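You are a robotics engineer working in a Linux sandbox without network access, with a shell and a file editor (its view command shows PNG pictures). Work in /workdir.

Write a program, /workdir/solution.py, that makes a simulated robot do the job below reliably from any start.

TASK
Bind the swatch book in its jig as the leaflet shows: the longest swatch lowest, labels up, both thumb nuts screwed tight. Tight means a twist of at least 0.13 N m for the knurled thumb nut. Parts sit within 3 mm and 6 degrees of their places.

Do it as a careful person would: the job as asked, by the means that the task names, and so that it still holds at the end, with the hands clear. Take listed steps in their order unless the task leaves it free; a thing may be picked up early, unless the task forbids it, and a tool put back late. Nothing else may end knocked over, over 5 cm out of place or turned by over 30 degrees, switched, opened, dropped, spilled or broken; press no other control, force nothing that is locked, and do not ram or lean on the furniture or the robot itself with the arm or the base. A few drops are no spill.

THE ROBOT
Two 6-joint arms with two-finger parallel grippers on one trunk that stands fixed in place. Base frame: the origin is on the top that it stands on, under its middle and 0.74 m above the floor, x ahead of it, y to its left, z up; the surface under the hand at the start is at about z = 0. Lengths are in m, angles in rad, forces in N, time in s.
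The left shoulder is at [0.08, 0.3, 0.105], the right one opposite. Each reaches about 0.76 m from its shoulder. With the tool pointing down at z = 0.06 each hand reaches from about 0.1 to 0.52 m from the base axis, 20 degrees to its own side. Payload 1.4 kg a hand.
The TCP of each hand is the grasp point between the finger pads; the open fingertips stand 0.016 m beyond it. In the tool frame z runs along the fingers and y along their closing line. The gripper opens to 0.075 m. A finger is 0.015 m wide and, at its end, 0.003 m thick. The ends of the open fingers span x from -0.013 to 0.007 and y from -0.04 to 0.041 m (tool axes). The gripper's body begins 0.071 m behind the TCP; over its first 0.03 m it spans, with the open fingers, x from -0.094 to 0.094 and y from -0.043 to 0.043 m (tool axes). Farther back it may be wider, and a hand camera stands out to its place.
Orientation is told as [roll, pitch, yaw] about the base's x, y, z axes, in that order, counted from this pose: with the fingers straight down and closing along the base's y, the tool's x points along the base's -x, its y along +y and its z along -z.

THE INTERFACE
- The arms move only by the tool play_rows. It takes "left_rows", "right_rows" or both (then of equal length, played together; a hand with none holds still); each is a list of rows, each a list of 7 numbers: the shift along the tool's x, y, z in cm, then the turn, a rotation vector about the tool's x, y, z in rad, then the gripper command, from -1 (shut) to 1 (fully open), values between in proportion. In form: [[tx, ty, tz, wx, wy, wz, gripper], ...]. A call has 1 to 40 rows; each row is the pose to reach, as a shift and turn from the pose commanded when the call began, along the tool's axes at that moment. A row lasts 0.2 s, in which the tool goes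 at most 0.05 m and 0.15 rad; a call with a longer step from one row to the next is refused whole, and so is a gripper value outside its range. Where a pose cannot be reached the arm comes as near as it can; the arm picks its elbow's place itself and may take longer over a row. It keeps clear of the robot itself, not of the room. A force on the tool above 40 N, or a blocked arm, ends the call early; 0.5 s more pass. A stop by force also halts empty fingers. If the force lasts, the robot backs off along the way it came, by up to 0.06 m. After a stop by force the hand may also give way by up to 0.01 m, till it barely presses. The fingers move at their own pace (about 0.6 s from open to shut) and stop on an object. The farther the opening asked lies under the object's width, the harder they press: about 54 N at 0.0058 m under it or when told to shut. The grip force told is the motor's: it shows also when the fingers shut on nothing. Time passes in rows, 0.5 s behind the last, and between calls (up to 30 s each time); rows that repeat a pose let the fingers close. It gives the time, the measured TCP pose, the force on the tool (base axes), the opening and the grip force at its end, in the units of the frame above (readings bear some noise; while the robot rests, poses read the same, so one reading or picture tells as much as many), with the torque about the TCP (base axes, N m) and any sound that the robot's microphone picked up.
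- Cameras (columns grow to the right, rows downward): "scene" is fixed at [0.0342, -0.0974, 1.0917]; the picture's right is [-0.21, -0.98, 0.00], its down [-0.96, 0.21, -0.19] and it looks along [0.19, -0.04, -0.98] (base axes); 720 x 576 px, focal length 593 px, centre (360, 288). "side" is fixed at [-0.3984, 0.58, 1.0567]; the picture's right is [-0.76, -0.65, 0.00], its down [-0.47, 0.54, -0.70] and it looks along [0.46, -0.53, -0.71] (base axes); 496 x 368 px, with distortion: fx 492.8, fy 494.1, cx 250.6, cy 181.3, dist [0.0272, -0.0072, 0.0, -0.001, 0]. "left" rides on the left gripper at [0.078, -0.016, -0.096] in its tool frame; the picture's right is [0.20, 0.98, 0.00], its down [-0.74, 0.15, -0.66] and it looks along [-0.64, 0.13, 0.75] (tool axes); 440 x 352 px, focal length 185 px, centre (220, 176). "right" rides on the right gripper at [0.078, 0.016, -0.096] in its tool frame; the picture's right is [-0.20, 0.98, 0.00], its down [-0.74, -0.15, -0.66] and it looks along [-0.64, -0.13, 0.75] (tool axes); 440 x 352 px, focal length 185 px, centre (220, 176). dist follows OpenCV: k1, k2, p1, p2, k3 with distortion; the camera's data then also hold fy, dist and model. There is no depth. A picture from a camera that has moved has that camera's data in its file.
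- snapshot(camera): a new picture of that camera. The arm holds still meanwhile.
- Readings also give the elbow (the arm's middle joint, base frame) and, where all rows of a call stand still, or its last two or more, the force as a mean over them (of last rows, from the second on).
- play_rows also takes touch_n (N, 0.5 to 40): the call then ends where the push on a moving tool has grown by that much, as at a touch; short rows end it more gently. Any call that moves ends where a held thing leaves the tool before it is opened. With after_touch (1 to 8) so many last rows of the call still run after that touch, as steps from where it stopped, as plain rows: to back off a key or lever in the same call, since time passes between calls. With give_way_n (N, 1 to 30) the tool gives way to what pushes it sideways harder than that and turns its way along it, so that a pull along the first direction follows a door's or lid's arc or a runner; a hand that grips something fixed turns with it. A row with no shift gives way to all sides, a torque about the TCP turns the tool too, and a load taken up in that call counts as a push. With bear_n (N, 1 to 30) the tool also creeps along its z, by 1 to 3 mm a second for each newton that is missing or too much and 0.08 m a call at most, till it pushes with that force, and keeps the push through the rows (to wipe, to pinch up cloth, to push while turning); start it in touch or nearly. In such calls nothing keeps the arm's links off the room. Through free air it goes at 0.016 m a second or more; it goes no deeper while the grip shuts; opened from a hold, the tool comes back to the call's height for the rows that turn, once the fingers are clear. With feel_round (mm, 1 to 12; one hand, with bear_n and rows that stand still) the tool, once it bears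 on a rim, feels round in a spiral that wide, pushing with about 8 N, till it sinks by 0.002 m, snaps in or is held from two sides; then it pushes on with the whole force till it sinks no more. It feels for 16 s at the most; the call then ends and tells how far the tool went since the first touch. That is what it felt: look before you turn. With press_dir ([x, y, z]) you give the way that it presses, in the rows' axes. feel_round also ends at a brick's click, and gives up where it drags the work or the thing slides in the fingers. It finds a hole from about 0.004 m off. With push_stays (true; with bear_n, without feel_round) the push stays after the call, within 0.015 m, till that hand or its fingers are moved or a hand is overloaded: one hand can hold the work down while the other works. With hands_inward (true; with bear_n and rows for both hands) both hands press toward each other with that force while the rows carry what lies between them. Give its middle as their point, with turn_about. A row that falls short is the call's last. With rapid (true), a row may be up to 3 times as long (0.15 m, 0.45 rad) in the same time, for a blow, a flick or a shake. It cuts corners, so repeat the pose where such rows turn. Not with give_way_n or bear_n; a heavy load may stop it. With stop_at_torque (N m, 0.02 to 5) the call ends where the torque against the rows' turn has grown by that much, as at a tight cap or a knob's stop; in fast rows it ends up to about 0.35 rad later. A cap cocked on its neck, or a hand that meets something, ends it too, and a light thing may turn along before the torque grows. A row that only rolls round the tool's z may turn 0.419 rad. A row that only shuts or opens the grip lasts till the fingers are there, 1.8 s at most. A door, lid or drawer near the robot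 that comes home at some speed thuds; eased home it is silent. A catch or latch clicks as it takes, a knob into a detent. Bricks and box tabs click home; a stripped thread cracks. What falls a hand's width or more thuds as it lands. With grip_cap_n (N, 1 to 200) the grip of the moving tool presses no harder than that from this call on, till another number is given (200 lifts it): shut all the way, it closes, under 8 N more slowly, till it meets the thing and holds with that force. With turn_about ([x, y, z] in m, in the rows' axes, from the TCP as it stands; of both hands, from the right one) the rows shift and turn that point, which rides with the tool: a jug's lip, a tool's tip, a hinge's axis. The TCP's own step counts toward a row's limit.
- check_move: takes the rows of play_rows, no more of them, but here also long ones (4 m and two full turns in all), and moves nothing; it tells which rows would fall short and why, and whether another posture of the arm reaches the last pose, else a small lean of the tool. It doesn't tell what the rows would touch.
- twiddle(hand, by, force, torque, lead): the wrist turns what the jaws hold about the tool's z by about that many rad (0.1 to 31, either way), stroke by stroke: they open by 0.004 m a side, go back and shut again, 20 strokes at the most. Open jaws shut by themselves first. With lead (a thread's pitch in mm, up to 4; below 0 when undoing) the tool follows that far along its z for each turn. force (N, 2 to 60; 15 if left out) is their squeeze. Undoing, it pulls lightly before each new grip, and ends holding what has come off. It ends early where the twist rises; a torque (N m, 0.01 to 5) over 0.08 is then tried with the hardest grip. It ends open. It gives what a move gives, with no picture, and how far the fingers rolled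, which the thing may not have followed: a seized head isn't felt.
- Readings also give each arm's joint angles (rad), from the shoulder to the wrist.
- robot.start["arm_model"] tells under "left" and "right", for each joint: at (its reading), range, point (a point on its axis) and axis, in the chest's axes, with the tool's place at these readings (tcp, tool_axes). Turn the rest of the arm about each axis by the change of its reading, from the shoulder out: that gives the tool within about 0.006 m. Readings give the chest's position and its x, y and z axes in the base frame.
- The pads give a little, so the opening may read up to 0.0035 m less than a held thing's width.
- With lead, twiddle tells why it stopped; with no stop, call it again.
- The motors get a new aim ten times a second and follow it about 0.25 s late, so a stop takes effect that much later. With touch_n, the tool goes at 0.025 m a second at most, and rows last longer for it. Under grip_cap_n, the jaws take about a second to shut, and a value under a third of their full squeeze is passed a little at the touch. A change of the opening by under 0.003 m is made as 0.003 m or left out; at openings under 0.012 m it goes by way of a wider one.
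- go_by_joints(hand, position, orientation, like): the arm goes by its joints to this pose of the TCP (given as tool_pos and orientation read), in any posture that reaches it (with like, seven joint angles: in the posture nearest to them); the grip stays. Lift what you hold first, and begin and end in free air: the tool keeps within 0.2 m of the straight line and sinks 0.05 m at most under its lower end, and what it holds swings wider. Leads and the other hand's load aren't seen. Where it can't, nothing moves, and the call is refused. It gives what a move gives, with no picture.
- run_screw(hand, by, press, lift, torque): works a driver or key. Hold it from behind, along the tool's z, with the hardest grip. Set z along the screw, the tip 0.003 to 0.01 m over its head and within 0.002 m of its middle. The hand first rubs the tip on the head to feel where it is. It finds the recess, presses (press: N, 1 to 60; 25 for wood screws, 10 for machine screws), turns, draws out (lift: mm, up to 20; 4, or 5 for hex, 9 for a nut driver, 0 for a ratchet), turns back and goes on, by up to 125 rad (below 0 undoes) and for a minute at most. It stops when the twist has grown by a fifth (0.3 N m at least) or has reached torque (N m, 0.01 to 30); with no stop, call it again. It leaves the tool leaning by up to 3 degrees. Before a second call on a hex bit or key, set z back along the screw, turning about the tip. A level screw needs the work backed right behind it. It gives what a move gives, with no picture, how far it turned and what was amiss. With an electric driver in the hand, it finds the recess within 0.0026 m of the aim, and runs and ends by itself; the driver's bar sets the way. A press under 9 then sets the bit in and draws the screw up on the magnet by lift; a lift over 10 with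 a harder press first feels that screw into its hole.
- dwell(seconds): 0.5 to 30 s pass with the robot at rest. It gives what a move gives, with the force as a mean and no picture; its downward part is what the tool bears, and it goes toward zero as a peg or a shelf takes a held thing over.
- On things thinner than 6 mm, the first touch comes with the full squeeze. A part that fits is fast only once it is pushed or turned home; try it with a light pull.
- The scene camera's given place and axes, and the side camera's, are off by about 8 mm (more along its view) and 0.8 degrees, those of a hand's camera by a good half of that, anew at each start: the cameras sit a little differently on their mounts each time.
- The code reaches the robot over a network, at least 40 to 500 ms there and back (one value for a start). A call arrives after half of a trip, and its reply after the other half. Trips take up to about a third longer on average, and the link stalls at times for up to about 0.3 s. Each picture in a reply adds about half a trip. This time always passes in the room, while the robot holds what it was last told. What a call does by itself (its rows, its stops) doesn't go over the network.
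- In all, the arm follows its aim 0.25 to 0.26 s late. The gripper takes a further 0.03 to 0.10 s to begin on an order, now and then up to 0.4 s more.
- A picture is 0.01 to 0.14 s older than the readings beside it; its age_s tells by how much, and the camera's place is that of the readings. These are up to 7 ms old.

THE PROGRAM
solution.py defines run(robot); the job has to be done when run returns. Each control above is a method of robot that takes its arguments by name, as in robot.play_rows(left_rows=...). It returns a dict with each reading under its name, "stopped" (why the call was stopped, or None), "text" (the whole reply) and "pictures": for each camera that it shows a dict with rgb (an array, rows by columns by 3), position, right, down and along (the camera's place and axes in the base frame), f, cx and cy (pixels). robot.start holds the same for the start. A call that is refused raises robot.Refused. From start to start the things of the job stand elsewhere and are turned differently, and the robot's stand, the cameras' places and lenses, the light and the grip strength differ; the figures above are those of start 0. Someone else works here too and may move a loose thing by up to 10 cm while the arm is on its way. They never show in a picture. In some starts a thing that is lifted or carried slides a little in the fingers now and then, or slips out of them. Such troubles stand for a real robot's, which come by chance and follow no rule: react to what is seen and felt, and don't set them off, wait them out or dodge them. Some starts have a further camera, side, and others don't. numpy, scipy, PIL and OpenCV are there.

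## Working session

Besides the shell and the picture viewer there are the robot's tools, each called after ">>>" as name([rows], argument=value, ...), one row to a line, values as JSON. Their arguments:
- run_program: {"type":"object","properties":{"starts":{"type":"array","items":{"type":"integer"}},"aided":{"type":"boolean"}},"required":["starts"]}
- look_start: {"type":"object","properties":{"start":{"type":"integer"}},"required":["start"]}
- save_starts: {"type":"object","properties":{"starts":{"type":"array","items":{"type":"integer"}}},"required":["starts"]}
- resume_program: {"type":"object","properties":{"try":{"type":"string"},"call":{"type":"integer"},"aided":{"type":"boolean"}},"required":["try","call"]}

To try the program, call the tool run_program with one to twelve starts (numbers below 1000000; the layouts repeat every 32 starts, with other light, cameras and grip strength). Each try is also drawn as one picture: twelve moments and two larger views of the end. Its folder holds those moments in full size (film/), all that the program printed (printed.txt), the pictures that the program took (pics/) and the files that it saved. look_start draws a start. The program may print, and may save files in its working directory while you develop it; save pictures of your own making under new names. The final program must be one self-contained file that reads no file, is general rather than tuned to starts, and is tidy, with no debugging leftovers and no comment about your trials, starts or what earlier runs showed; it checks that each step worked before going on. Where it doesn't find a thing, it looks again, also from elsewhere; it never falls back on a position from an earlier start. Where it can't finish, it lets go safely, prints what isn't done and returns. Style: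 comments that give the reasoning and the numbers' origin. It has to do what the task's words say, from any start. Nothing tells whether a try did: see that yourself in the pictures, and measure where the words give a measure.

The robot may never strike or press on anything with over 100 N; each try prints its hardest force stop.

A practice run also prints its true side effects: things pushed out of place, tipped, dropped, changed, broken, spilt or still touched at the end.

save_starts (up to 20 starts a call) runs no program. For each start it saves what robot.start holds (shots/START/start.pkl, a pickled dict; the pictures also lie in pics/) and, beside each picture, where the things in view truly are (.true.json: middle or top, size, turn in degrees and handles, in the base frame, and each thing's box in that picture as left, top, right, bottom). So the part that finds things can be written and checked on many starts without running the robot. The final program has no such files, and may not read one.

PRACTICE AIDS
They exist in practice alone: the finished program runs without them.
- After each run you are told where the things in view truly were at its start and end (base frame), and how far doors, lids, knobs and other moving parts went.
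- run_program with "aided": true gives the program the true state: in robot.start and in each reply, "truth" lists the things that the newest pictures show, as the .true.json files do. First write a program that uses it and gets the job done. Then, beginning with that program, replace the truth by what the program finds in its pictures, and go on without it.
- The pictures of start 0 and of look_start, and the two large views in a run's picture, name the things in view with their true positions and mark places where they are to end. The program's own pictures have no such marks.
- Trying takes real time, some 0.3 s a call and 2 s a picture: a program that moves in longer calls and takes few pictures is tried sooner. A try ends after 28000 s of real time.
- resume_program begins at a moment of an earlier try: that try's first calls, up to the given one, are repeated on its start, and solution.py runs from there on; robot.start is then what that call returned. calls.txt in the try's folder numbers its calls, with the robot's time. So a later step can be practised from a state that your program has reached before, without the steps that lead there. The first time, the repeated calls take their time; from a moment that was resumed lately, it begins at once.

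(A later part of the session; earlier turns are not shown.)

```bash
cd /workdir && cat src/parts.py
```

```text
# ---------------------------------------------------------------------------------------------- parts
# A part's frame has its origin on its underside midway between the two holes, and x towards the binding end.
HOLES = np.array([[-22.5, 0.0], [22.5, 0.0]])
POST_TOP = 49.6
JIG_TOP, FENCE, PIN_TOP, REST_TOP = 10.0, 5.8, 10.0, 12.0
BOOK_IN_JIG = flat(41.5, 0, JIG_TOP)
WHITE, NAVY, WOOD = [(0.2, 0.01, 0.0)], [(-0.66, -0.03, -0.24)], [(-0.08, 0.19, 0.29)]
BRASS = [(-0.58, 0.25, 0.97), (-0.15, 0.13, 0.75), (0.2, 0.0, 0.47)]


def box_rim(x0, x1, half, step):
    """Points round a rectangle, each with its outward normal: x, y, nx, ny."""
    corners = np.array([[x0, -half], [x1, -half], [x1, half], [x0, half], [x0, -half]], float)
    return np.vstack([line_rim(a, b, step) for a, b in zip(corners, corners[1:])])


def line_rim(a, b, step):
    length = np.linalg.norm(b - a)
    way = (b - a) / length
    at = np.linspace(2.5, length - 2.5, max(int(length / step), 3))
    return np.c_[a + at[:, None] * way, np.tile([way[1], -way[0]], (len(at), 1))]


def circle_rim(x, y, radius, count):
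    a = np.arange(count) * 2 * pi / count
    return np.c_[x + radius * np.cos(a), y + radius * np.sin(a), np.cos(a), np.sin(a)]


def at_height(xy, z):
    return np.c_[np.asarray(xy, float)[:, :2], np.broadcast_to(z, len(xy))]


def grid(xs, ys):
    return np.array([(x, y) for x in xs for y in ys], float)


class Part:
    """A flat part with two holes. Subclasses change the outline and the marks."""

    two_ended, turns, freedom = True, (0, pi), np.ones(6)
    # The angle by which a part that lies the wrong way up has to be tipped before it topples.
    tip = 0.0

    def __init__(self, name, x0, x1, width, thick, colours, shade=0.28):
        self.name, self.x0, self.x1, self.half, self.thick = name, x0, x1, width / 2, thick
        self.upright, self.widths = self, (width,)
        self.colours, self.shade = colours, shade
        # A part as grey as the table is told from it by its edges and holes alone.
        self.pale = colours[0][0] > -0.5 and np.abs(colours[0][1:]).max() < 0.1
        self.rim = box_rim(x0, x1, self.half, 4.0)
        self.bores, self.rings = [circle_rim(x, y, 3.6, 16) for x, y in HOLES], []
        self.face = grid(np.linspace(x0 + 20, x1 - 5, 8), np.array([-0.6, -0.3, 0.3, 0.6]) * self.half)
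        self.spots = HOLES
        self.marks, self.print = [], None
        self.grips, self.reach_below = (0, -12, -30, -50), 1.5
        self.guides = at_height(HOLES, 0)

    def __eq__(self, other):
        """A part stays the same part whichever way up it lies."""
        return isinstance(other, Part) and self.name == other.name

    def __hash__(self):
        return hash(self.name)

    def face_down(self):
        """The card on its face. It is taken by one end and stood on the other, 11 degrees past upright."""
        card = copy(self)
        card.tip, card.marks, card.grips = radians(101), [], (self.x0 + 8, self.x1 - 8) + self.grips
        return card

    def covers(self, T, points, room):
        """Which of the points lie over or under the part at the pose T."""
        x, y, _ = apply(inv(T), points).T
        return (x > self.x0 - room) & (x < self.x1 + room) & (np.abs(y) < self.half + room)

    def corners(self, top=None):
        xy = grid((self.x0, self.x1), (-self.half, self.half))
        return np.vstack([at_height(xy, 0), at_height(xy, top or self.thick)])

    def hulls(self):
        return [self.corners()]

    def probes(self, poses, gap):
        """Points just inside the rim, just outside it, and on the face: where the colours are read."""
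        rim = self.rim[::max(len(self.rim) // 36, 1)]
        return [at_height(xy, self.thick) for xy in (rim[:, :2] - gap * rim[:, 2:], rim[:, :2] + gap * rim[:, 2:], self.face)]

    def outline(self, eye):
        """Edge points, their directions and, where a side wall shows, the wall's upper edge."""
        def facing(rim):
            sight = eye[:2] - rim[:, :2]
            return (sight * rim[:, 2:]).sum(1) / np.hypot(*sight.T)

        # Seen at a slant a hole is a lens between its near upper and its far lower rim; the lens's corners are left out.
        walled = np.vstack([self.rim] + [(bore * [1, 1, -1, -1])[np.abs(facing(bore)) > 0.5] for bore in self.bores])
        rim = np.vstack([walled] + self.rings)
        upper = at_height(rim, self.thick)
        points = upper.copy()
        points[:len(walled)][facing(walled) > 0, 2] = 0
        return points, np.c_[-rim[:, 3], rim[:, 2], np.zeros(len(rim))], upper


class Swatch(Part):
    def __init__(self, name, length, colour, shade=0.28):
        super().__init__(name + ' swatch', 35.5 - length, 35.5, 54, 4, [colour], shade)
        self.marks = [(at_height(grid((self.x0 + 4, self.x0 + 10), (-20, -12, -4)), 4), WHITE)]
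        # Points on the label, the way from there to the plain face, and the share of them that has to stand out.
        self.print = grid(self.x0 + np.arange(4.5, 8), np.arange(-20, -1)), (10, 0), 0.1 if self.pale else 0.5


class Header(Part):
    two_ended = False

    def __init__(self):
        super().__init__('header card', -35.5, 35.5, 56, 3, NAVY)
        self.grips = (0, -12, 12)
        self.face = np.vstack([grid(np.linspace(-12, 12, 5), (-6, 0, 6)), grid((-31, 31), np.linspace(-22, 22, 5))])
        # Of its two lines of print only the one at -y is long enough to reach these ends.
        self.print, self.print_ends = [(grid(xs, (-21, -19, -17)), (0, 9), 0.3)
                                       for xs in (range(-18, 19), (-24.5, -23.5, 24, 25))]


class Strip(Part):
    two_ended = False

    def __init__(self):
        super().__init__('binding strip', -34, 34, 18, 4, [(-0.1, 0.02, 0.0)], 0.5)
        self.grips = (0,)
        self.face = grid(np.linspace(-15, 15, 6), (-4, 0, 4))


class Posts(Part):
    """The board's brass posts, whose tips stay in sight when the swatches hide the board."""

    def __init__(self, foot):
        super().__init__('back board', -25, 25, 5, POST_TOP, BRASS)
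        self.foot = foot

    def outline(self, eye):
        points, ways = [], []
        for x, y in HOLES:
            away = atan2(y - eye[1], x - eye[0])
            for a in (away + pi / 2, away - pi / 2):
                for z in np.linspace(self.foot + 3, POST_TOP - 1.5, 6):
                    points.append((x + 2.5 * cos(a), y + 2.5 * sin(a), z))
                    ways.append((0, 0, 1))
            for a in away + np.linspace(-0.7, 0.7, 4):
                points.append((x + 1.9 * cos(a), y + 1.9 * sin(a), POST_TOP))
                ways.append((-sin(a), cos(a), 0))
        return np.array(points), np.array(ways, float), np.array(points)


class Board(Part):
    def __init__(self):
        super().__init__('back board', -142.5, 59.5, 60, 3.6, NAVY)
        self.spots = np.array([[49.5, 0.0]])
        self.bores = [circle_rim(*self.spots[0], 4.0, 16)]
        self.marks = [(at_height(HOLES, 46), BRASS)]
        self.grips, self.reach_below = (-40, -20, -60, -5, -78), 1.2
        self.guides = at_height(grid((-130, 49.5), (0,)), 0)

    def hulls(self):
        return [self.corners()] + [np.array([(x + dx, y + dy, z) for dx, dy in grid((-3, 3), (-3, 3)) for z in (0, POST_TOP)])
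                                   for x, y in HOLES]

    def outline(self, eye):
        return [np.vstack(both) for both in zip(super().outline(eye), Posts(self.thick).outline(eye))]


class Nut(Part):
    # No picture tells how it is turned, and hardly how it is tilted, so these angles are kept fixed.
    two_ended, turns, freedom = False, np.arange(12) * pi / 6, np.repeat((1, 0.001), 3)

    def __init__(self, name):
        # Under the hand its bright top mirrors the black gripper and turns brown.
        super().__init__(name, -9.85, 9.85, 19.7, 13, BRASS + [(-1.2, 0.24, 0.9), (-1.7, 0.25, 0.78)], 0.3)
        self.rim, self.bores, self.spots = circle_rim(0, 0, 9.85, 28), [], np.zeros((0, 2))
        self.face = np.vstack([circle_rim(0, 0, 5.5, 8)[:, :2], [[0, 0]]])
        self.grips, self.reach_below, self.guides = (0,), -4.0, np.zeros((1, 3))

    def face_down(self):
        """The nut with its bore up. By its proportions it topples on to its side from 57 degrees."""
        nut = copy(self)
        nut.tip = radians(72)
        return nut

    def probes(self, poses, gap):
        # It is nearly as tall as it is wide: its outline runs along the near lower rim and the far upper one.
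        eyes = -np.einsum('nji,nj->ni', poses[:, :3, :2], poses[:, :3, 3])
        up = np.sign(self.half - eyes @ self.rim[:, 2:].T)[..., None] * [0, 0, 1]
        # Its knurled wall is dark, so the inner points keep well away from the outline.
        return [at_height(self.rim[:, 2:] * (self.half + step), self.thick / 2) + up * (self.thick / 2 + step)
                for step in (-min(1.8 * gap, 5.5), gap / 2 + 1.5)] + [at_height(self.face, self.thick / 2)]

    def outline(self, eye):
        points, ways, _ = super().outline(eye)
        # Both rims are chamfered.
        points[:, 2] = np.clip(points[:, 2], 0.7, self.thick - 0.7)
        return points, ways, points


class NutOnSide(Part):
    """A nut that lies on its knurl, with its bore towards x. It topples on to that face from 33 degrees."""

    two_ended, turns, freedom, tip = False, np.arange(4) * pi / 2, np.array([1, 1, 1, 0.001, 0.001, 1]), radians(60)

    def __init__(self, nut):
        super().__init__(nut.name, -nut.thick / 2, nut.thick / 2, 2 * nut.half, 2 * nut.half, nut.colours, nut.shade)
        self.upright, self.widths, self.face, self.spots = nut, (2 * nut.half, nut.thick), nut.face, nut.spots
        self.grips, self.reach_below, self.guides = (0,), -5.0, nut.guides

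    def probes(self, poses, gap):
        return [points + [0, 0, self.half - self.x1] for points in self.upright.probes(poses, gap)]

    def outline(self, eye):
        # A point of a rim is on the outline where just one of the face and the knurl beside it is in sight.
        middle, radial = np.array([0, 0, self.half]), at_height(circle_rim(0, 0, 1, 20), 0)[:, [2, 0, 1]]
        sight = eye - middle
        knurl = radial @ sight > self.half
        ends = [(self.x1 - 0.7) * end * np.eye(3)[0] + self.half * radial[knurl != (end * sight[0] > self.x1)] for end in (1, -1)]
        angles = atan2(sight[2], sight[1]) + np.array([-1, 1]) * acos(min(self.half / hypot(*sight[1:]), 1))
        lines = np.array([(x, self.half * cos(a), self.half * sin(a)) for a in angles for x in np.linspace(-4.5, 4.5, 5)])
        points = np.vstack(ends + [lines]) + middle
        return points, np.vstack([np.cross([1, 0, 0], np.vstack(ends)) / self.half, np.tile([1, 0, 0], (len(lines), 1))]), points


class Jig(Part):
    """Its frame has its origin under its middle, and x towards the pin."""

    two_ended = False

    def __init__(self):
        super().__init__('jig', -120.65, 120.65, 103.3, JIG_TOP, WOOD)
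        self.spots = grid((-111.1, 111.1), (-45.2, 45.2))
        self.bores, self.rings = [], [circle_rim(x, y, 4.2, 12) for x, y in self.spots]
        self.face = grid(np.linspace(-100, 100, 12), (-44, 44))


class Leaflet(Part):
    """An A3 sheet on a slant. Its frame has its origin on the middle of its lower edge, and x up the sheet."""

    two_ended = False
    SLANT = pose(rot_y(-radians(59.2)), (0, 0, 2))

    def __init__(self):
        super().__init__('leaflet', 0, 297, 420, 0.5, WHITE)
        self.bores, self.spots = [], np.zeros((0, 2))
        self.face = self.rim[:, :2] - 4 * self.rim[:, 2:]


class Fingers:
    """The outline of the two fingers in the tool's frame."""

    # x, distance outwards from the pad, z: from the far foot of the pad over the tip to the back of the finger.
    LINE = np.array([[-44.6, 1.6, -29.8], [-6.1, -0.4, 13.6], [6.6, 0.1, 15.8],
                     [6.6, 3.0, 14.4], [6.9, 7.5, -12.2], [7.0, 21.4, -45.8]])
    HULL = np.vstack([LINE, [[-70, 0, -58], [8, -0.5, -60], [8, 25, -54], [8, 23, -75]]])

    def __init__(self, opening):
        self.opening = opening

    def both(self, points):
        return [points * [1, side, 1] + [0, side * self.opening / 2, 0] for side in (1, -1)]

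    def outline(self, eye=None):
        points, ways = [], []
        for line, side in zip(self.both(self.LINE), (1, -1)):
            for a, b, count in zip(line, line[1:], (14, 3, 1, 6, 12)):
                points.append(a + np.linspace(0, 1, count + 2)[1:-1, None] * (b - a))
                ways.append(np.tile(side * (b - a) / np.linalg.norm(b - a), (count, 1)))
        return np.vstack(points), np.vstack(ways), np.vstack(points)


SWATCHES = [Swatch('black', 172, (-0.87, 0.02, -0.04)), Swatch('blue', 160, (-0.42, -0.26, -0.52)),
            Swatch('green', 148, (-0.58, -0.53, 0.35)), Swatch('red', 136, (-0.58, 0.94, -0.1)),
            Swatch('orange', 124, (-0.35, 0.53, 0.6)), Swatch('yellow', 112, (-0.25, 0.14, 0.97)),
            Swatch('pink', 100, (0.02, 0.35, -0.16)), Swatch('white', 88, WHITE[0], 0.2)]
BOARD, POSTS, HEADER, STRIP, JIG, LEAFLET = Board(), Posts(0), Header(), Strip(), Jig(), Leaflet()
NUTS = [Nut('first thumb nut'), Nut('second thumb nut')]
STACK = SWATCHES + [HEADER, STRIP]
# Strong colours are found first and then left out, so that they can't be taken for the dull ones.
SEARCH_ORDER = SWATCHES[1:7] + [BOARD, SWATCHES[0], SWATCHES[7], HEADER, STRIP] + NUTS


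# ---------------------------------------------------------------------------------------------- finding
def score(view, part, poses, gap=3.0):
    """How well the part fits the picture at each pose (camera frame): 0 to 1."""
    def seen(points):
        turned = np.einsum('nij,kj->nki' if points.ndim == 2 else 'nij,nkj->nki', poses[:, :3, :3], points, optimize=True)
        uv = view.pixel(turned + poses[:, None, :3, 3])
        return uv, view.shows(uv)

    def contrast(a, b):
        d = ((lookup(view.tints, a) - lookup(view.tints, b)) ** 2).sum(-1)
        return d / (d + 0.1 ** 2)

    def mean(values, ok, doubt, unseen):
        return ((values * ok).sum(1) + doubt * unseen) / (ok.sum(1) + doubt)

    like = view.likeness(part.colours, part.shade)
    (inner, ok_inner), (outer, ok_outer), (face, ok_face) = map(seen, part.probes(poses, gap))
    edge = lookup(like, inner) * contrast(inner, outer)
    if not part.pale:
        edge *= 1 - 0.7 * lookup(like, outer)
    total = 0.55 * mean(edge, ok_inner & ok_outer, 0.15 * edge.shape[1], 0.2)
    total += 0.25 * mean(lookup(like, face), ok_face, 1, 0.2)
    weight = 0.8
    if len(part.spots):
        spot, ok_spot = seen(at_height(part.spots, part.thick))
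        beside = [contrast(spot, seen(at_height(part.spots + way, part.thick))[0]) for way in ([-7, 0], [0, -6], [0, 6])]
        share = 0.35 if part.pale else 0.15
        total += share * mean(np.min(beside, axis=0), ok_spot, 0.2, 0.4)
        weight += share
    for points, colour in part.marks:
        mark, ok_mark = seen(points)
        total += 0.12 * mean(lookup(view.likeness(colour, 0.45), mark), ok_mark, 0.2, 0.4)
        weight += 0.12
    return total / weight


def shaken(poses, steps):
    """Poses moved by steps along and about their own axes."""
    D = np.tile(np.eye(4), (len(steps), 1, 1))
    D[:, :3, :3] = Rotation.from_rotvec(steps[:, 3:]).as_matrix()
    D[:, :3, 3] = steps[:, :3]
    return poses @ D


def climb(view, part, poses, spread, rounds=12, tries=40):
    """Improves each pose by ever smaller random steps; returns scores and poses, best first."""
    rng = np.random.default_rng(0)
    for k in range(rounds):
        steps = rng.normal(size=(len(poses), tries, 6)) * spread * 0.8 ** k * rng.uniform(0.2, 1, (len(poses), tries, 1))
        steps[:, 0] = 0
        trial = shaken(np.repeat(poses, tries, 0), steps.reshape(-1, 6))
        scores = score(view, part, trial, 4.0 if k < rounds // 3 else 2.5).reshape(len(poses), tries)
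        poses = trial[scores.argmax(1) + tries * np.arange(len(poses))]
    order = np.argsort(-scores.max(1))
    return scores.max(1)[order], poses[order]


def search(view, camera, part, z, around=None, radius=None, yaws=None, loose=False):
    """Looks for a part lying at about height z; returns (score, pose in the base frame) of the best places."""
    step = 4.0 if part.half < 12 else 7.0
    if around is None:
        middles = grid(np.arange(-40, 760, step), np.arange(-800, 800, step))
    else:
        middles = grid(np.arange(-radius, radius + 1, step), np.arange(-radius, radius + 1, step))
        middles = middles[np.hypot(*middles.T) <= radius] + around[:2]
    to_camera = inv(camera)
    # A place is worth a try if the colour there is right, or if it is out of sight and the rest may show.
    ring = middles[:, None] + circle_rim(0, 0, 0.5 * part.half, 6)[:, :2]
    uv = view.pixel(apply(to_camera, np.dstack([ring, np.full(ring.shape[:2], z + part.thick)])))
    ok = view.shows(uv)
    keep = (np.where(ok, lookup(view.likeness(part.colours, part.shade), uv), 0.5 * (around is not None)).mean(1) > 0.3)
    if part.pale:
        keep &= np.where(ok, lookup(view.busy(), uv), 1).mean(1) > 0.5
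    middles = middles[keep]
    if yaws is None:
        yaws = [0.0] if part in NUTS else np.arange(0, pi, min(0.26, 16 / (part.x1 - part.x0)))
        ends = (0, pi) if part.two_ended else (0,)
    else:
        ends = (0,)
    if not len(middles):
        return []
    from_middle = flat(-(part.x0 + part.x1) / 2, 0, 0)
    scores, turns = np.zeros(len(middles)), np.zeros(len(middles))
    for yaw in yaws:
        for first in range(0, len(middles), 4000):
            some = slice(first, first + 4000)
            poses = np.tile(flat(0, 0, z, yaw), (len(middles[some]), 1, 1))
            poses[:, :2, 3] = middles[some]
            trial = score(view, part, to_camera @ poses @ from_middle, step * 0.7)
            turns[some] = np.where(trial > scores[some], yaw, turns[some])
            scores[some] = np.maximum(trial, scores[some])
    starts = []
    while len(starts) < 14 * len(ends) and scores.max() > 0.1:
        k = scores.argmax()
        starts += [to_camera @ flat(*middles[k], z, turns[k] + end) @ from_middle for end in ends]
        scores[np.hypot(*(middles - middles[k]).T) < 1.6 * step] = 0
    if not starts:
        return []
    tilt = 0.1 if loose else 0.0
    scores, poses = climb(view, part, np.array(starts), np.array([5, 5, 60 * tilt, tilt, tilt, 0.1 * (len(part.spots) > 0)]))
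    return [(s, camera @ T) for s, T in zip(scores, poses)]


class Fit:
    """Moves the pose T (camera frame) till the shape's outline lies on the picture's edges.

    It holds the pose, the information H and the gradient g that the edges give there, and how well they agree."""

    def __init__(self, view, shape, T, prior, covariance, reaches=(4, 3, 2, 1.5)):
        self.agree = 0.0
        # A seventh unknown is how far blur and sharpening shift every edge to its bright side: about 0.2 px.
        stiffness = np.pad(np.linalg.inv(covariance), (0, 1))
        bias = 0.0
        for reach in reaches:
            points, ways, upper = shape.outline(inv(T)[:3, 3])
            X = apply(T, points)
            uv = view.pixel(X)
            ok = view.shows(uv) & (X[:, 2] > 20)
            if ok.sum() < 10:
                return
            points, uv = points[ok], uv[ok]
            tangent = view.pixel(X[ok] + 0.1 * ways[ok] @ T[:3, :3].T) - uv
            normal = tangent[:, ::-1] * [-1, 1] / (np.linalg.norm(tangent, axis=1, keepdims=True) + 1e-9)
            offset, strength, bright = find_edges(view, uv, normal, reach)
            # A side wall a pixel or two wide blurs into the edge, and a faint edge is noisy.
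            wall = np.abs(((view.pixel(apply(T, upper[ok])) - uv) * normal).sum(1))
            sigma = np.sqrt(0.25 ** 2 + (0.5 * np.minimum(wall, 2)) ** 2 + (5 / (strength + 1e-3)) ** 2)
            found = uv + offset[:, None] * normal
            for _ in range(3):
                X = apply(T, points)
                miss = ((view.pixel(X) - found) * normal).sum(1) + bias * bright
                pull = normal * view.focal / X[:, 2:]
                pull = np.c_[pull, -(pull * X[:, :2]).sum(1) / X[:, 2]]
                J = np.c_[pull, np.cross(X - T[:3, 3], pull), bright]
                weight = 1 / sigma ** 2 / (1 + (miss / (sigma * reach / 1.5)) ** 2) ** 2
                H, g = J.T @ (J * weight[:, None]), -J.T @ (weight * miss)
                H[6, 6] += 0.2 ** -2
                g[6] -= bias * 0.2 ** -2
                step = np.linalg.solve(H + stiffness, g + stiffness @ np.r_[difference(prior, T), 0])
                T, bias, g = moved(T, step[:6]), bias + step[6], g - H @ step
        self.T, self.H, self.g = T, H[:6, :6] - np.outer(H[6, :6], H[6, :6]) / H[6, 6], g[:6] - H[6, :6] * g[6] / H[6, 6]
        # Edges along and across the part are counted apart: a card slid lengthwise still fits its long sides.
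        good = (np.abs(miss) < 0.4 + 1.2 * np.minimum(sigma, 1)) & (strength > 8)
        shares = np.c_[ways[ok, 1] ** 2, 1 - ways[ok, 1] ** 2]
        self.agree = ((good @ shares + 3 * good.mean()) / (shares.sum(0) + 3)).min()
        view.trace.append((shape, view.pixel(apply(T, points)), good, miss, bias, points))  # dev
```

```bash
cd /workdir && cat src/belief.py src/arm.py src/room.py
```

```text
# ---------------------------------------------------------------------------------------------- estimation
class Belief:
    """One Kalman filter over all that is uncertain: the arms' errors, the cameras' places and the parts' poses.

    Entries are poses (errors as in moved) or plain vectors. As they share one covariance, a close look at one
    part also corrects the arm, the scene camera and every part that only the scene camera has seen."""

    def __init__(self):
        self.mean, self.place, self.P = {}, {}, np.zeros((0, 0))

    def __getitem__(self, name):
        return self.mean[name]

    def restart(self, name, mean, sigma):
        if name not in self.place:
            self.place[name] = np.arange(len(self.P), len(self.P) + len(sigma))
            self.P = np.pad(self.P, (0, len(sigma)))
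        self.mean[name] = mean
        self.loosen(name, sigma, 0.0)

    def loosen(self, name, sigma, keep=1.0):
        at = self.place[name]
        self.P[at] *= np.reshape(keep, (-1, 1))
        self.P[:, at] *= keep
        self.P[at, at] += np.square(sigma)

    @staticmethod
    def _changed(mean, error):
        return moved(mean, error) if mean.ndim == 2 else mean + error

    def _slope(self, predict, names):
        value, columns = predict(), []
        for name in names:
            mean = self.mean[name]
            for step in 1e-4 * np.eye(len(self.place[name])):
                self.mean[name] = self._changed(mean, step)
                other = predict()
                turn = other[:3, :3] @ value[:3, :3].T
                columns.append([*(other[:3, 3] - value[:3, 3]), *((turn - turn.T)[[2, 0, 1], [1, 2, 0]] / 2)])
            self.mean[name] = mean
        return value, np.array(columns).T / 1e-4, np.concatenate([self.place[name] for name in names])

    def spread(self, predict, names):
        """The pose that predict() makes of the named entries, and its covariance."""
        value, J, at = self._slope(predict, names)
        return value, J @ self.P[np.ix_(at, at)] @ J.T

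    def learn(self, predict, names, fit, gate=35):
        """Takes in that predict() was measured by the fit, unless its chi squared is beyond the gate."""
        noise = np.linalg.inv(fit.H + np.diag(sigmas(300, 300, 3, 3) ** -2.0))
        # Neighbouring edge points share their errors, so the fit is trusted less than it claims.
        seen, extra, noise = fit.T, noise @ fit.g, 2 * noise + np.diag(sigmas(0.12, 0.2, 0.002, 0.0015) ** 2)
        before, error = dict(self.mean), np.zeros(len(self.P))
        for _ in range(3):
            value, J, at = self._slope(predict, names)
            innovation = difference(seen, value) + extra + J @ error[at]
            inverse_s = np.linalg.inv(J @ self.P[np.ix_(at, at)] @ J.T + noise)
            gain = self.P[:, at] @ J.T @ inverse_s
            error = gain @ innovation
            self.mean = {name: self._changed(mean, error[self.place[name]]) for name, mean in before.items()}
            if np.abs(extra - innovation)[3:].max() < 0.015:
                break
        self.surprise = innovation @ inverse_s @ innovation  # dev
        if innovation @ inverse_s @ innovation > gate:
            self.mean = before
            return False
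        self.P -= gain @ J @ self.P[at]
        self.P = (self.P + self.P.T) / 2
        return True


def sigmas(xy, z, tilt, yaw):
    return np.array([xy, xy, z, tilt, tilt, yaw])


# ---------------------------------------------------------------------------------------------- the arms
class Trouble(Exception):
    """A step went wrong in a way that another try may mend."""


SHOULDER = np.eye(6)[1]


def gravity(axes, places, T):
    """Weight's torque on each joint in N m, from rough link masses: it only has to vary as the true one does."""
    middles = np.array([(places[1] + places[2]) / 2, (places[2] + places[3]) / 2, (places[3] + places[4]) / 2,
                        places[4] + 20 * T[:3, 2], places[4] + T[:3, :3] @ [10, 0, 80]])
    carried = np.triu(np.ones((6, 5)), -1) * [1.4, 1.0, 0.45, 0.4, 0.7]
    lever = carried @ middles - carried.sum(1, keepdims=True) * places
    return 9.81e-3 * (axes[:, 1] * lever[:, 0] - axes[:, 0] * lever[:, 1])


class Arm:
    """One arm, moved joint by joint, with what is known of its friction and of the errors in its readings."""

    JITTER = np.array([0.5, 0.5, 0.6, 0.7, 0.8, 1.2]) * 1e-3

    def __init__(self, robot, belief, name):
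        self.robot, self.belief, self.name = robot, belief, name
        self.side = 1 if name == 'left' else -1
        self.names = self.errors, self.jitter, self.mount = [name + what for what in (' arm', ' jitter', ' camera')]
        # Six errors of the arm's foot, then for each joint its zero, its give under load and half its backlash.
        belief.restart(self.errors, np.r_[np.zeros(18), np.full(6, -0.002)], np.r_[
            5, 5, 5, 0.007, 0.007, 0.001, 0.02, 0.02, 0.02, 0.03, 0.03, 0.06,
            1e-5, 0.001, 0.002, 0.01, 0.01, 0.01, np.full(6, 0.0015)])
        belief.restart(self.jitter, np.zeros(6), self.JITTER)
        belief.restart(self.mount, nominal_mount(self.side), sigmas(4.5, 4.5, 0.006, 0.006))
        # How far each joint's aim has to lead it, downwards and upwards, before friction lets it move.
        self.band = np.outer((-1, 1), (0.009, 0.017, 0.015, 0.02, 0.02, 0.018))
        self.kick = np.full((2, 6), 0.03)
        self.lean, self.greys, self.grip = np.zeros(6), [], 1.0
        self.q, self.aim, self.held, self.parked = None, None, None, False
        self.read(robot.start)

    def read(self, reply):
        # The joints read to 0.5 mrad, the tool's pose to 0.1 mm and 0.9 mrad: least squares takes the best of both.
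        r, side = reply[self.name + '_joint angles'], self.side
        q = np.array([-side * r[0], r[1], r[3] - pi / 2, r[4], side * (r[5] - pi / 2), -side * r[6]])
        turn = Rotation.from_euler('xyz', reply[self.name + '_orientation']).as_matrix()
        axes, places, T = chain(side, q)
        scale = 1 / sigmas(0.1, 0.1, 0.0009, 0.0009)
        J = np.c_[np.cross(axes, T[:3, 3] - places), axes] * scale
        off = difference(pose(turn @ DOWN, 1e3 * np.array(reply[self.name + '_tool_pos'])), T) * scale
        q = q + np.linalg.solve(J @ J.T + np.eye(6) / 0.0005 ** 2, J @ off)
        if self.q is not None:
            self.lean = self.lean_at(q)
            step = np.abs(q - self.q)
            keep = np.exp(-step.max() / 0.15 - step / 0.05)
            self.belief.mean[self.jitter] = self.belief[self.jitter] * keep
            self.belief.loosen(self.jitter, self.JITTER * np.sqrt(1 - keep ** 2), keep)
        self.q, self.reply, self.opening = q, reply, 1e3 * reply[self.name + '_opening']

    def backlash(self):
        return np.clip(-self.belief[self.errors][18:], 0.001, 0.006)

    def lean_at(self, q):
        """On which flank of its backlash each joint lies (-1 to 1) after a move to q."""
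        return np.clip(self.lean + (q - self.q) / self.backlash(), -1, 1)

    def tool(self, q=None, lean=None):
        """Where the tool truly is at these joint readings."""
        q = self.q if q is None else q
        lean = self.lean if lean is None else lean
        errors = self.belief[self.errors]
        give = errors[12:18] * gravity(*chain(self.side, q))
        T = forward(self.side, q + errors[6:12] + give + errors[18:] * lean + self.belief[self.jitter])
        foot = flat(60, 300 * self.side, 0)
        return moved(foot, errors[:6]) @ inv(foot) @ T

    def camera(self):
        return self.tool() @ self.belief[self.mount]

    def solve(self, T, rounds=3):
        """The joint readings at which the tool is truly at T, or None."""
        ideal = inverse(self.side, T)
        if ideal is None:
            return None
        q = ideal - self.belief[self.errors][6:12]
        for _ in range(rounds):
            now = inverse(self.side, self.tool(q))
            if now is None:
                return None
            q = q + ideal - now
        return q

    def sunk(self, q, depth):
        """q with the shoulder alone turned so that the fingertips go down by depth."""
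        for _ in range(4):
            _, places, T = chain(self.side, q)
            lever = (apply(T, [0, 0, 15]) - places[1])[:2] @ [cos(q[0]), sin(q[0])]
            q = q + SHOULDER * depth / 4 / max(lever, 60)
        return q

    def doubt(self, q):
        """Standard deviation of the tool's height at q."""
        return self.belief.spread(lambda: self.tool(q), [self.errors])[1][2, 2] ** 0.5

    def unsure(self):
        """Three standard deviations of the wrist's zeros: a pose planned now may need that much more range."""
        return 3 * np.sqrt(np.diag(self.belief.P)[self.belief.place[self.errors][9:11]].max())

    def play(self, aims, **options):
        """Plays aims for the joints as rows; tells whether the robot took them all in full."""
        whole = True
        for first in range(0, len(aims), 40):
            some = [np.clip(aim, LOW + 0.005, HIGH - 0.005) for aim in aims[first:first + 40]]
            steps = [inv(forward(self.side, self.aim)) @ forward(self.side, aim) for aim in some]
            rows = [[*(D[:3, 3] / 10).tolist(), *rotvec(D[:3, :3]).tolist(), self.grip] for D in steps]
            try:
                reply = self.robot.play_rows(**{self.name + '_rows': rows}, **options)
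            except self.robot.Refused as refusal:
                raise Trouble(f'the {self.name} arm refused a move: {refusal}') from None
            self.read(reply)
            self.aim = some[-1]
            if reply['stopped'] or 'out of reach' in reply['text']:
                whole, short = False, np.abs(self.aim - self.q).max()
                note('SHORT', self.name, short, reply['text'][:150], level=0)  # dev
                self.anchor()
                if reply['stopped'] or short > 0.15:
                    raise Trouble(f'the {self.name} arm was stopped: {reply["stopped"] or "out of reach"}')
        return whole

    def anchor(self):
        """Rows count from the commanded pose, which no reading tells: a move by joints to a known pose fixes it."""
        self.aim = self.q
        T = forward(self.side, self.q)
        with suppress(self.robot.Refused):
            self.read(self.robot.go_by_joints(
                hand=self.name, position=(T[:3, 3] / 1e3).tolist(), like=list(self.reply[self.name + '_joint angles']),
                orientation=Rotation.from_matrix(T[:3, :3] @ DOWN).as_euler('xyz').tolist()))

    def go(self, q, pace=1.0, touching=False, middle=None):
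        """Moves all joints evenly to the readings q, or in a bow through the readings middle.

        Each aim leads by the joint's friction, so that the joint gets there."""
        before = self.q
        way = np.sign(q - before) * (np.abs(q - before) > 0.001)
        lead = np.select([way < 0, way > 0], self.band, self.band.mean(0))
        first, last = before + 0.8 * lead + 0.2 * self.band.mean(0), np.where(way, q, before) + lead
        bow = 0 if middle is None else middle - (before + q) / 2
        whole = self.play(self.ramp(self.aim, first, 1.5) + self.ramp(first, last, pace, bow) + [last])
        note('   go', (q - before) * 1e3, 'miss', (self.q - q) * 1e3, 'lead', lead * 1e3, level=2)  # dev
        # After a wide swing the joints coast, and where they stop tells little.
        if whole and not touching and np.abs(q - before).max() < 0.8:
            self.learn_friction(self.q - before, way)

    def learn_friction(self, came, asked):
        """A joint that has moved, asked or not, rests at the end of its band; one that stuck has not yet got there."""
        lag, way = self.aim - self.q, np.where(np.abs(came) > 0.005, np.sign(came), asked)
        for joint in np.flatnonzero(way):
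            end, band = int(way[joint] > 0), self.band[:, joint]
            band[end] += (0.7 if came[joint] * way[joint] > 0.0015 else 1.0) * (np.clip(lag[joint], -0.05, 0.05) - band[end])
            band[1 - end] = band[end] - way[joint] * np.clip(band[1] - band[0], 0.012, 0.075)

    def follow(self, path):
        """Plays a path of readings, a row each. Each aim leads in the way that its joint is going just then."""
        lead = self.band.mean(0) + np.diff(self.band, axis=0) / 2 * np.tanh(np.gradient(path, axis=0) / 0.0005)
        self.play(self.ramp(self.aim, path[0] + lead[0], 1.5) + list((path + lead)[1:]))

    def nudge(self, step):
        """Turns joints by a few mrad. Under a steady aim they stick and then jump by 7 to 10 mrad, but a kick of one
        row from the middle of the friction band moves them by 0.45 of what it has beyond a threshold."""
        before, way, end = self.q, np.sign(step), ((step > 0).astype(int), np.arange(6))
        rest = before + self.band.mean(0)
        kick = way * (self.kick[end] + np.abs(step) / 0.45)
        if self.play([rest, rest + kick / max(np.linalg.norm(kick) / 0.13, 1), rest]):
            self.learn_friction((self.q - before) * (way == 0), np.zeros(6))
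        short = np.abs(step) - (self.q - before) * way
        note('   nudge', step[3:] * 1e3, 'came', (self.q - before) * 1e3, 'kick', self.kick[end][3:] * 1e3, level=2)  # dev
        self.kick[end] = np.clip(self.kick[end] + np.abs(way) * np.clip(1.4 * short, -0.008, 0.008), 0.01, 0.06)

    def shake(self):
        """Swings the wrist in small loops while the arm bears down as it does. A part that has caught on the chamfer
        of a post or the edge of a fence then slides home, from up to 1.5 mm off."""
        rest = np.r_[self.aim[:3], self.q[3:] + self.band[:, 3:].mean(0)]
        size = (self.band[1, 3:] - self.band[0, 3:]) / 2 + (0.035, 0.05, 0.025)
        self.play([rest] + [rest + np.r_[0, 0, 0, size * (cos(a), sin(a), cos(1.5 * a))] for a in np.arange(1, 13) * pi / 3] + [rest])

    def ramp(self, a, b, pace, bow=0):
        """Aims from a to b that start and end softly; at pace 1.5 the fastest row is just inside 50 mm and 0.15 rad."""
        poses = [forward(self.side, q) for q in np.linspace(a, b, 9)]
        steps = np.array([difference(A, B) for A, B in zip(poses, poses[1:])])
        size = 8 * max(np.linalg.norm(steps[:, :3], axis=1).max() / 30, np.linalg.norm(steps[:, 3:], axis=1).max() / 0.09)
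        count = int(size * pi / 2 / pace) + 1
        shares = (1 - np.cos(pi * np.arange(1, count + 1) / count)) / 2
        return [a + (b - a) * share + 4 * bow * share * (1 - share) for share in shares]

    def open(self, width):
        self.grip = float(np.clip(width / 37.5 - 1, -1, 1))
        self.play([self.aim] * 2)

    def shut(self, force):
        self.grip = -1.0
        self.play([self.aim] * 4, grip_cap_n=force)

    def polar(self, bearing, radius, z, pitch):
        q = inverse(self.side, pose(rot_y(pitch) @ DOWN, (60 + radius, 300 * self.side, z)))
        return np.r_[bearing, q[1:]]

    def tucked(self, bearing):
        """Drawn in over its foot, the arm can swing round inside the table's edges and above all that lies on it."""
        return self.polar(bearing, 190, 160, -0.1)

    def view(self):
        """A new picture from the hand, with the fingers and the gripper's body marked as hidden."""
        view = View(self.robot.snapshot(camera=self.name)['pictures'][self.name], self.greys)
        T = inv(self.belief[self.mount])
        for hull in Fingers(self.opening).both(Fingers.HULL):
            view.hide(T, hull)
        view.hidden[int(view.pixel(apply(T, [7, 0, -58]))[1]):] = 1
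        keep_view(view)  # dev
        return view

    def find_fingers(self):
        """The fingers' outline tells where the camera sits on the hand."""
        view = View(self.robot.snapshot(camera=self.name)['pictures'][self.name], self.greys)
        fingers = Fingers(self.opening)

        def predict():
            return inv(self.belief[self.mount])

        T, S = self.belief.spread(predict, [self.mount])
        points, ways, _ = fingers.outline()
        X = apply(T, points)
        tangent = view.pixel(X + 0.1 * ways @ T[:3, :3].T) - view.pixel(X)
        normal = 2.5 * tangent[:, ::-1] * [-1, 1] / np.linalg.norm(tangent, axis=1, keepdims=True)
        shifts = np.mgrid[-14:15:1.4, -14:15:1.4, -16:17:2.0].reshape(3, -1).T
        uv = view.pixel(X + shifts[:, None])
        dark = view.likeness([(-0.9, 0, 0)], 0.4)
        shift = shifts[np.abs((lookup(dark, uv + normal) - lookup(dark, uv - normal)).sum(1)).argmax()]
        fit = Fit(view, fingers, moved(T, np.r_[shift, 0, 0, 0]), T, S)
        keep_view(view); note('fingers', self.name, fit.agree)  # dev
        return fit.agree > 0.7 and self.belief.learn(predict, [self.mount], fit)


# ---------------------------------------------------------------------------------------------- the room
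FINGER = np.array([[6.6, 0, 15.8], [6.6, 3, 14.4], [0, 1.5, 14.7], [-6.1, 0, 13.6], [-6.1, 3, 13.6], [-13, 2, 6],
                   [7, 5, 4], [-4, 5, 4], [-22, 3, -4], [7, 7.5, -12], [-45, 3, -30], [7, 21, -46], [8, 25, -54]])
BODY = np.vstack([at_height(grid(np.linspace(-94, 94, 9), (-43, -21, 0, 21, 43)), -71),
                  at_height(grid((-94, 0, 94), (-43, 43)), -101), at_height(grid((60, 100), (-38, 38)), -120)])
# The robot refuses poses in which the gripper nears its own body. These balls (x, y, z, radius; left hand, camera
# first) give the same limit as its check_move does, to about 6 mm.
BALLS = np.array([[79, -19, -84, 21], [82, -16, -115, 24], [-11, 45, -63, 31], [-3, -48, -57, 26], [-89, -45, -81, 18],
                  [-101, 56, -128, 24], [-7, 38, -6, 22], [4, -37, 29, 17], [-44, 0, -166, 40]], float)


def gripper_points(opening):
    return np.vstack(Fingers(opening).both(FINGER) + [BODY])


def segment_distance(points, a, b):
    along = np.clip((points - a) @ (b - a) / ((b - a) @ (b - a)), 0, 1)
    return np.linalg.norm(points - a - along[:, None] * (b - a), axis=1)


def robot_hulls(arms):
    """The robot as convex bodies: the pole's foot, and each arm's foot plate, links and gripper."""
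    ball = 34 * np.vstack([np.eye(3), -np.eye(3), np.mgrid[-1:2:2, -1:2:2, -1:2:2].reshape(3, -1).T / 3 ** 0.5])
    hulls = [np.vstack([at_height(circle_rim(0, 0, 55, 12), 0), ball + [0, 0, 120]])]
    for arm in arms:
        places = chain(arm.side, arm.q)[1]
        joints = [places[0] * [1, 1, 0], *places[1:5]]
        hulls += [at_height(grid((-42, 42), (-104, 104)), 0) + joints[0], apply(arm.tool(), gripper_points(arm.opening))]
        hulls += [np.vstack([a + ball, b + ball]) for a, b in zip(joints, joints[1:])]
    return hulls


class Room:
    """Keeps an arm and its load off the leaflet, the wall that it leans on, the camera's pole and the robot."""

    def __init__(self, belief):
        self.belief = belief

    def gap(self, arm, q, shape):
        """The least distance to those things at the readings q, and the height of the shape's lowest point."""
        _, places, read = chain(arm.side, q)
        T = arm.tool(q)
        points = apply(T, shape)
        links = np.vstack([np.linspace(places[2], places[3], 4), places[4], places[4] + 60 * T[:3, 2]])
        both, radius = np.vstack([points, links]), np.r_[np.zeros(len(points)), np.full(len(links), 40.0)]
        sheet = self.belief[JIG.name] @ self.belief[LEAFLET.name]
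        up, across, over = apply(inv(sheet), both).T
        # The gripper's body is bulkier than its corners tell: it needs 14 mm more where it can meet the sheet.
        over -= np.clip(0.14 * up, 0, 14)
        wall = 175 - apply(inv(flat(*sheet[:3, 3], yaw_of(sheet))), both)[:, 0]
        foot = places[0] * [1, 1, 0]
        gaps = [np.minimum(np.maximum(over, np.abs(across) - LEAFLET.half), wall) - radius,
                np.hypot(*both[:, :2].T) - radius - 45, segment_distance(points, places[1], places[2]) - 30]
        gaps += [segment_distance(points * [1, side, 1], foot, places[0]) - 45 for side in (1, -1)]
        # The aims that the robot checks lead the readings by some 8 mm.
        balls, sizes = apply(read, BALLS[:, :3] * [1, arm.side, 1]), BALLS[:, 3] + 8
        gaps += [distance - sizes for distance in (
            segment_distance(balls, foot, foot + [0, 0, 64]) - 41, segment_distance(balls, places[1], places[2]) - 21,
            np.linalg.norm(balls - places[1], axis=1) - 38, segment_distance(balls * [1, -1, 1], foot, places[0]) - 80,
            np.hypot(*balls[:, :2].T) - 55)]
        return min(map(np.min, gaps)), points[:, 2].min()

    def allows(self, arm, q, shape, spare=0.06):
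        return margin(q) > spare and self.gap(arm, q, shape)[0] > 8

    def lifted(self, arm, q, shape, floor):
        """q raised till the shape is above the floor: straight up while the wrist allows it, then by the shoulder."""
        for _ in range(30):
            short = floor - self.gap(arm, q, shape)[1]
            if short < 0.5:
                break
            higher = inverse(arm.side, raised(forward(arm.side, q), min(short, 12)))
            q = higher if margin(higher) > min(margin(q), 0.08) - 1e-3 else arm.sunk(q, -min(short + 1, 12))
        return q

    def route(self, arm, a, b, shape, floor):
        """Readings to pass on the way from a to b."""
        least, floor = np.min([(14, floor), self.gap(arm, a, shape), self.gap(arm, b, shape)], axis=0) - [2, 3]

        def free(*stops):
            for p, q in zip(stops, stops[1:]):
                for r in np.linspace(p, q, 3 + int(np.abs((q - p) * [3, 3, 3, 2, 2, 1]).max() / 0.12)):
                    gap, height = self.gap(arm, r, shape)
                    if gap < least or height < floor:
                        return False
            return True

        if free(a, b):
            return [b]
        rng = np.random.default_rng(0)
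        for tries in range(400):
            wide = min(tries / 60, 1)
            vias = [a + (b - a) * np.clip(share + wide * rng.normal(0, 0.5, 6), 0, 1) for share in ([0.5], [0.2, 0.8])[tries % 2]]
            vias = [q - SHOULDER * rng.uniform(0.05, 0.2 + 0.3 * wide) + wide * rng.normal(0, 0.15, 6) for q in vias]
            if min(map(margin, vias)) > 0.05 and free(a, *vias, b):
                return vias + [b]
        raise Trouble('no free way for the arm')


class Table:
    """What the scene picture shows of the table top, on a grid of 4 mm."""

    XS, YS = np.arange(0, 720, 4.0), np.arange(-720, 720, 4.0)

    def __init__(self, view, camera):
        uv = view.pixel(apply(inv(camera), at_height(grid(self.XS, self.YS), 0)))
        tints = lookup(view.tints, uv).reshape(len(self.XS), len(self.YS), 3)
        window = np.ones((3, 3), np.uint8)
        even = (cv2.dilate(tints, window) - cv2.erode(tints, window)).max(2) < 0.14
        grey = (np.abs(tints - [-0.05, 0, 0]) < [0.4, 0.07, 0.09]).all(2)
        bare = np.pad(even & grey & view.shows(uv).reshape(even.shape), 1)
        distance = 4 * cv2.distanceTransform(bare.astype(np.uint8), cv2.DIST_L2, 5)[1:-1, 1:-1]
        # Only the largest patch is the table: a small one may be the top of something grey.
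        _, patches = cv2.connectedComponents((distance > 6).astype(np.uint8))
        self.distance = distance * (patches == np.bincount(patches[patches > 0], minlength=2).argmax())
        self.coloured = (np.abs(tints - [-0.1, 0, 0]) > [0.6, 0.1, 0.14]).any(2).astype(np.float32)

    def at(self, image, points):
        return lookup(image, (points[..., 1::-1] - [self.YS[0], self.XS[0]]) / 4)
```

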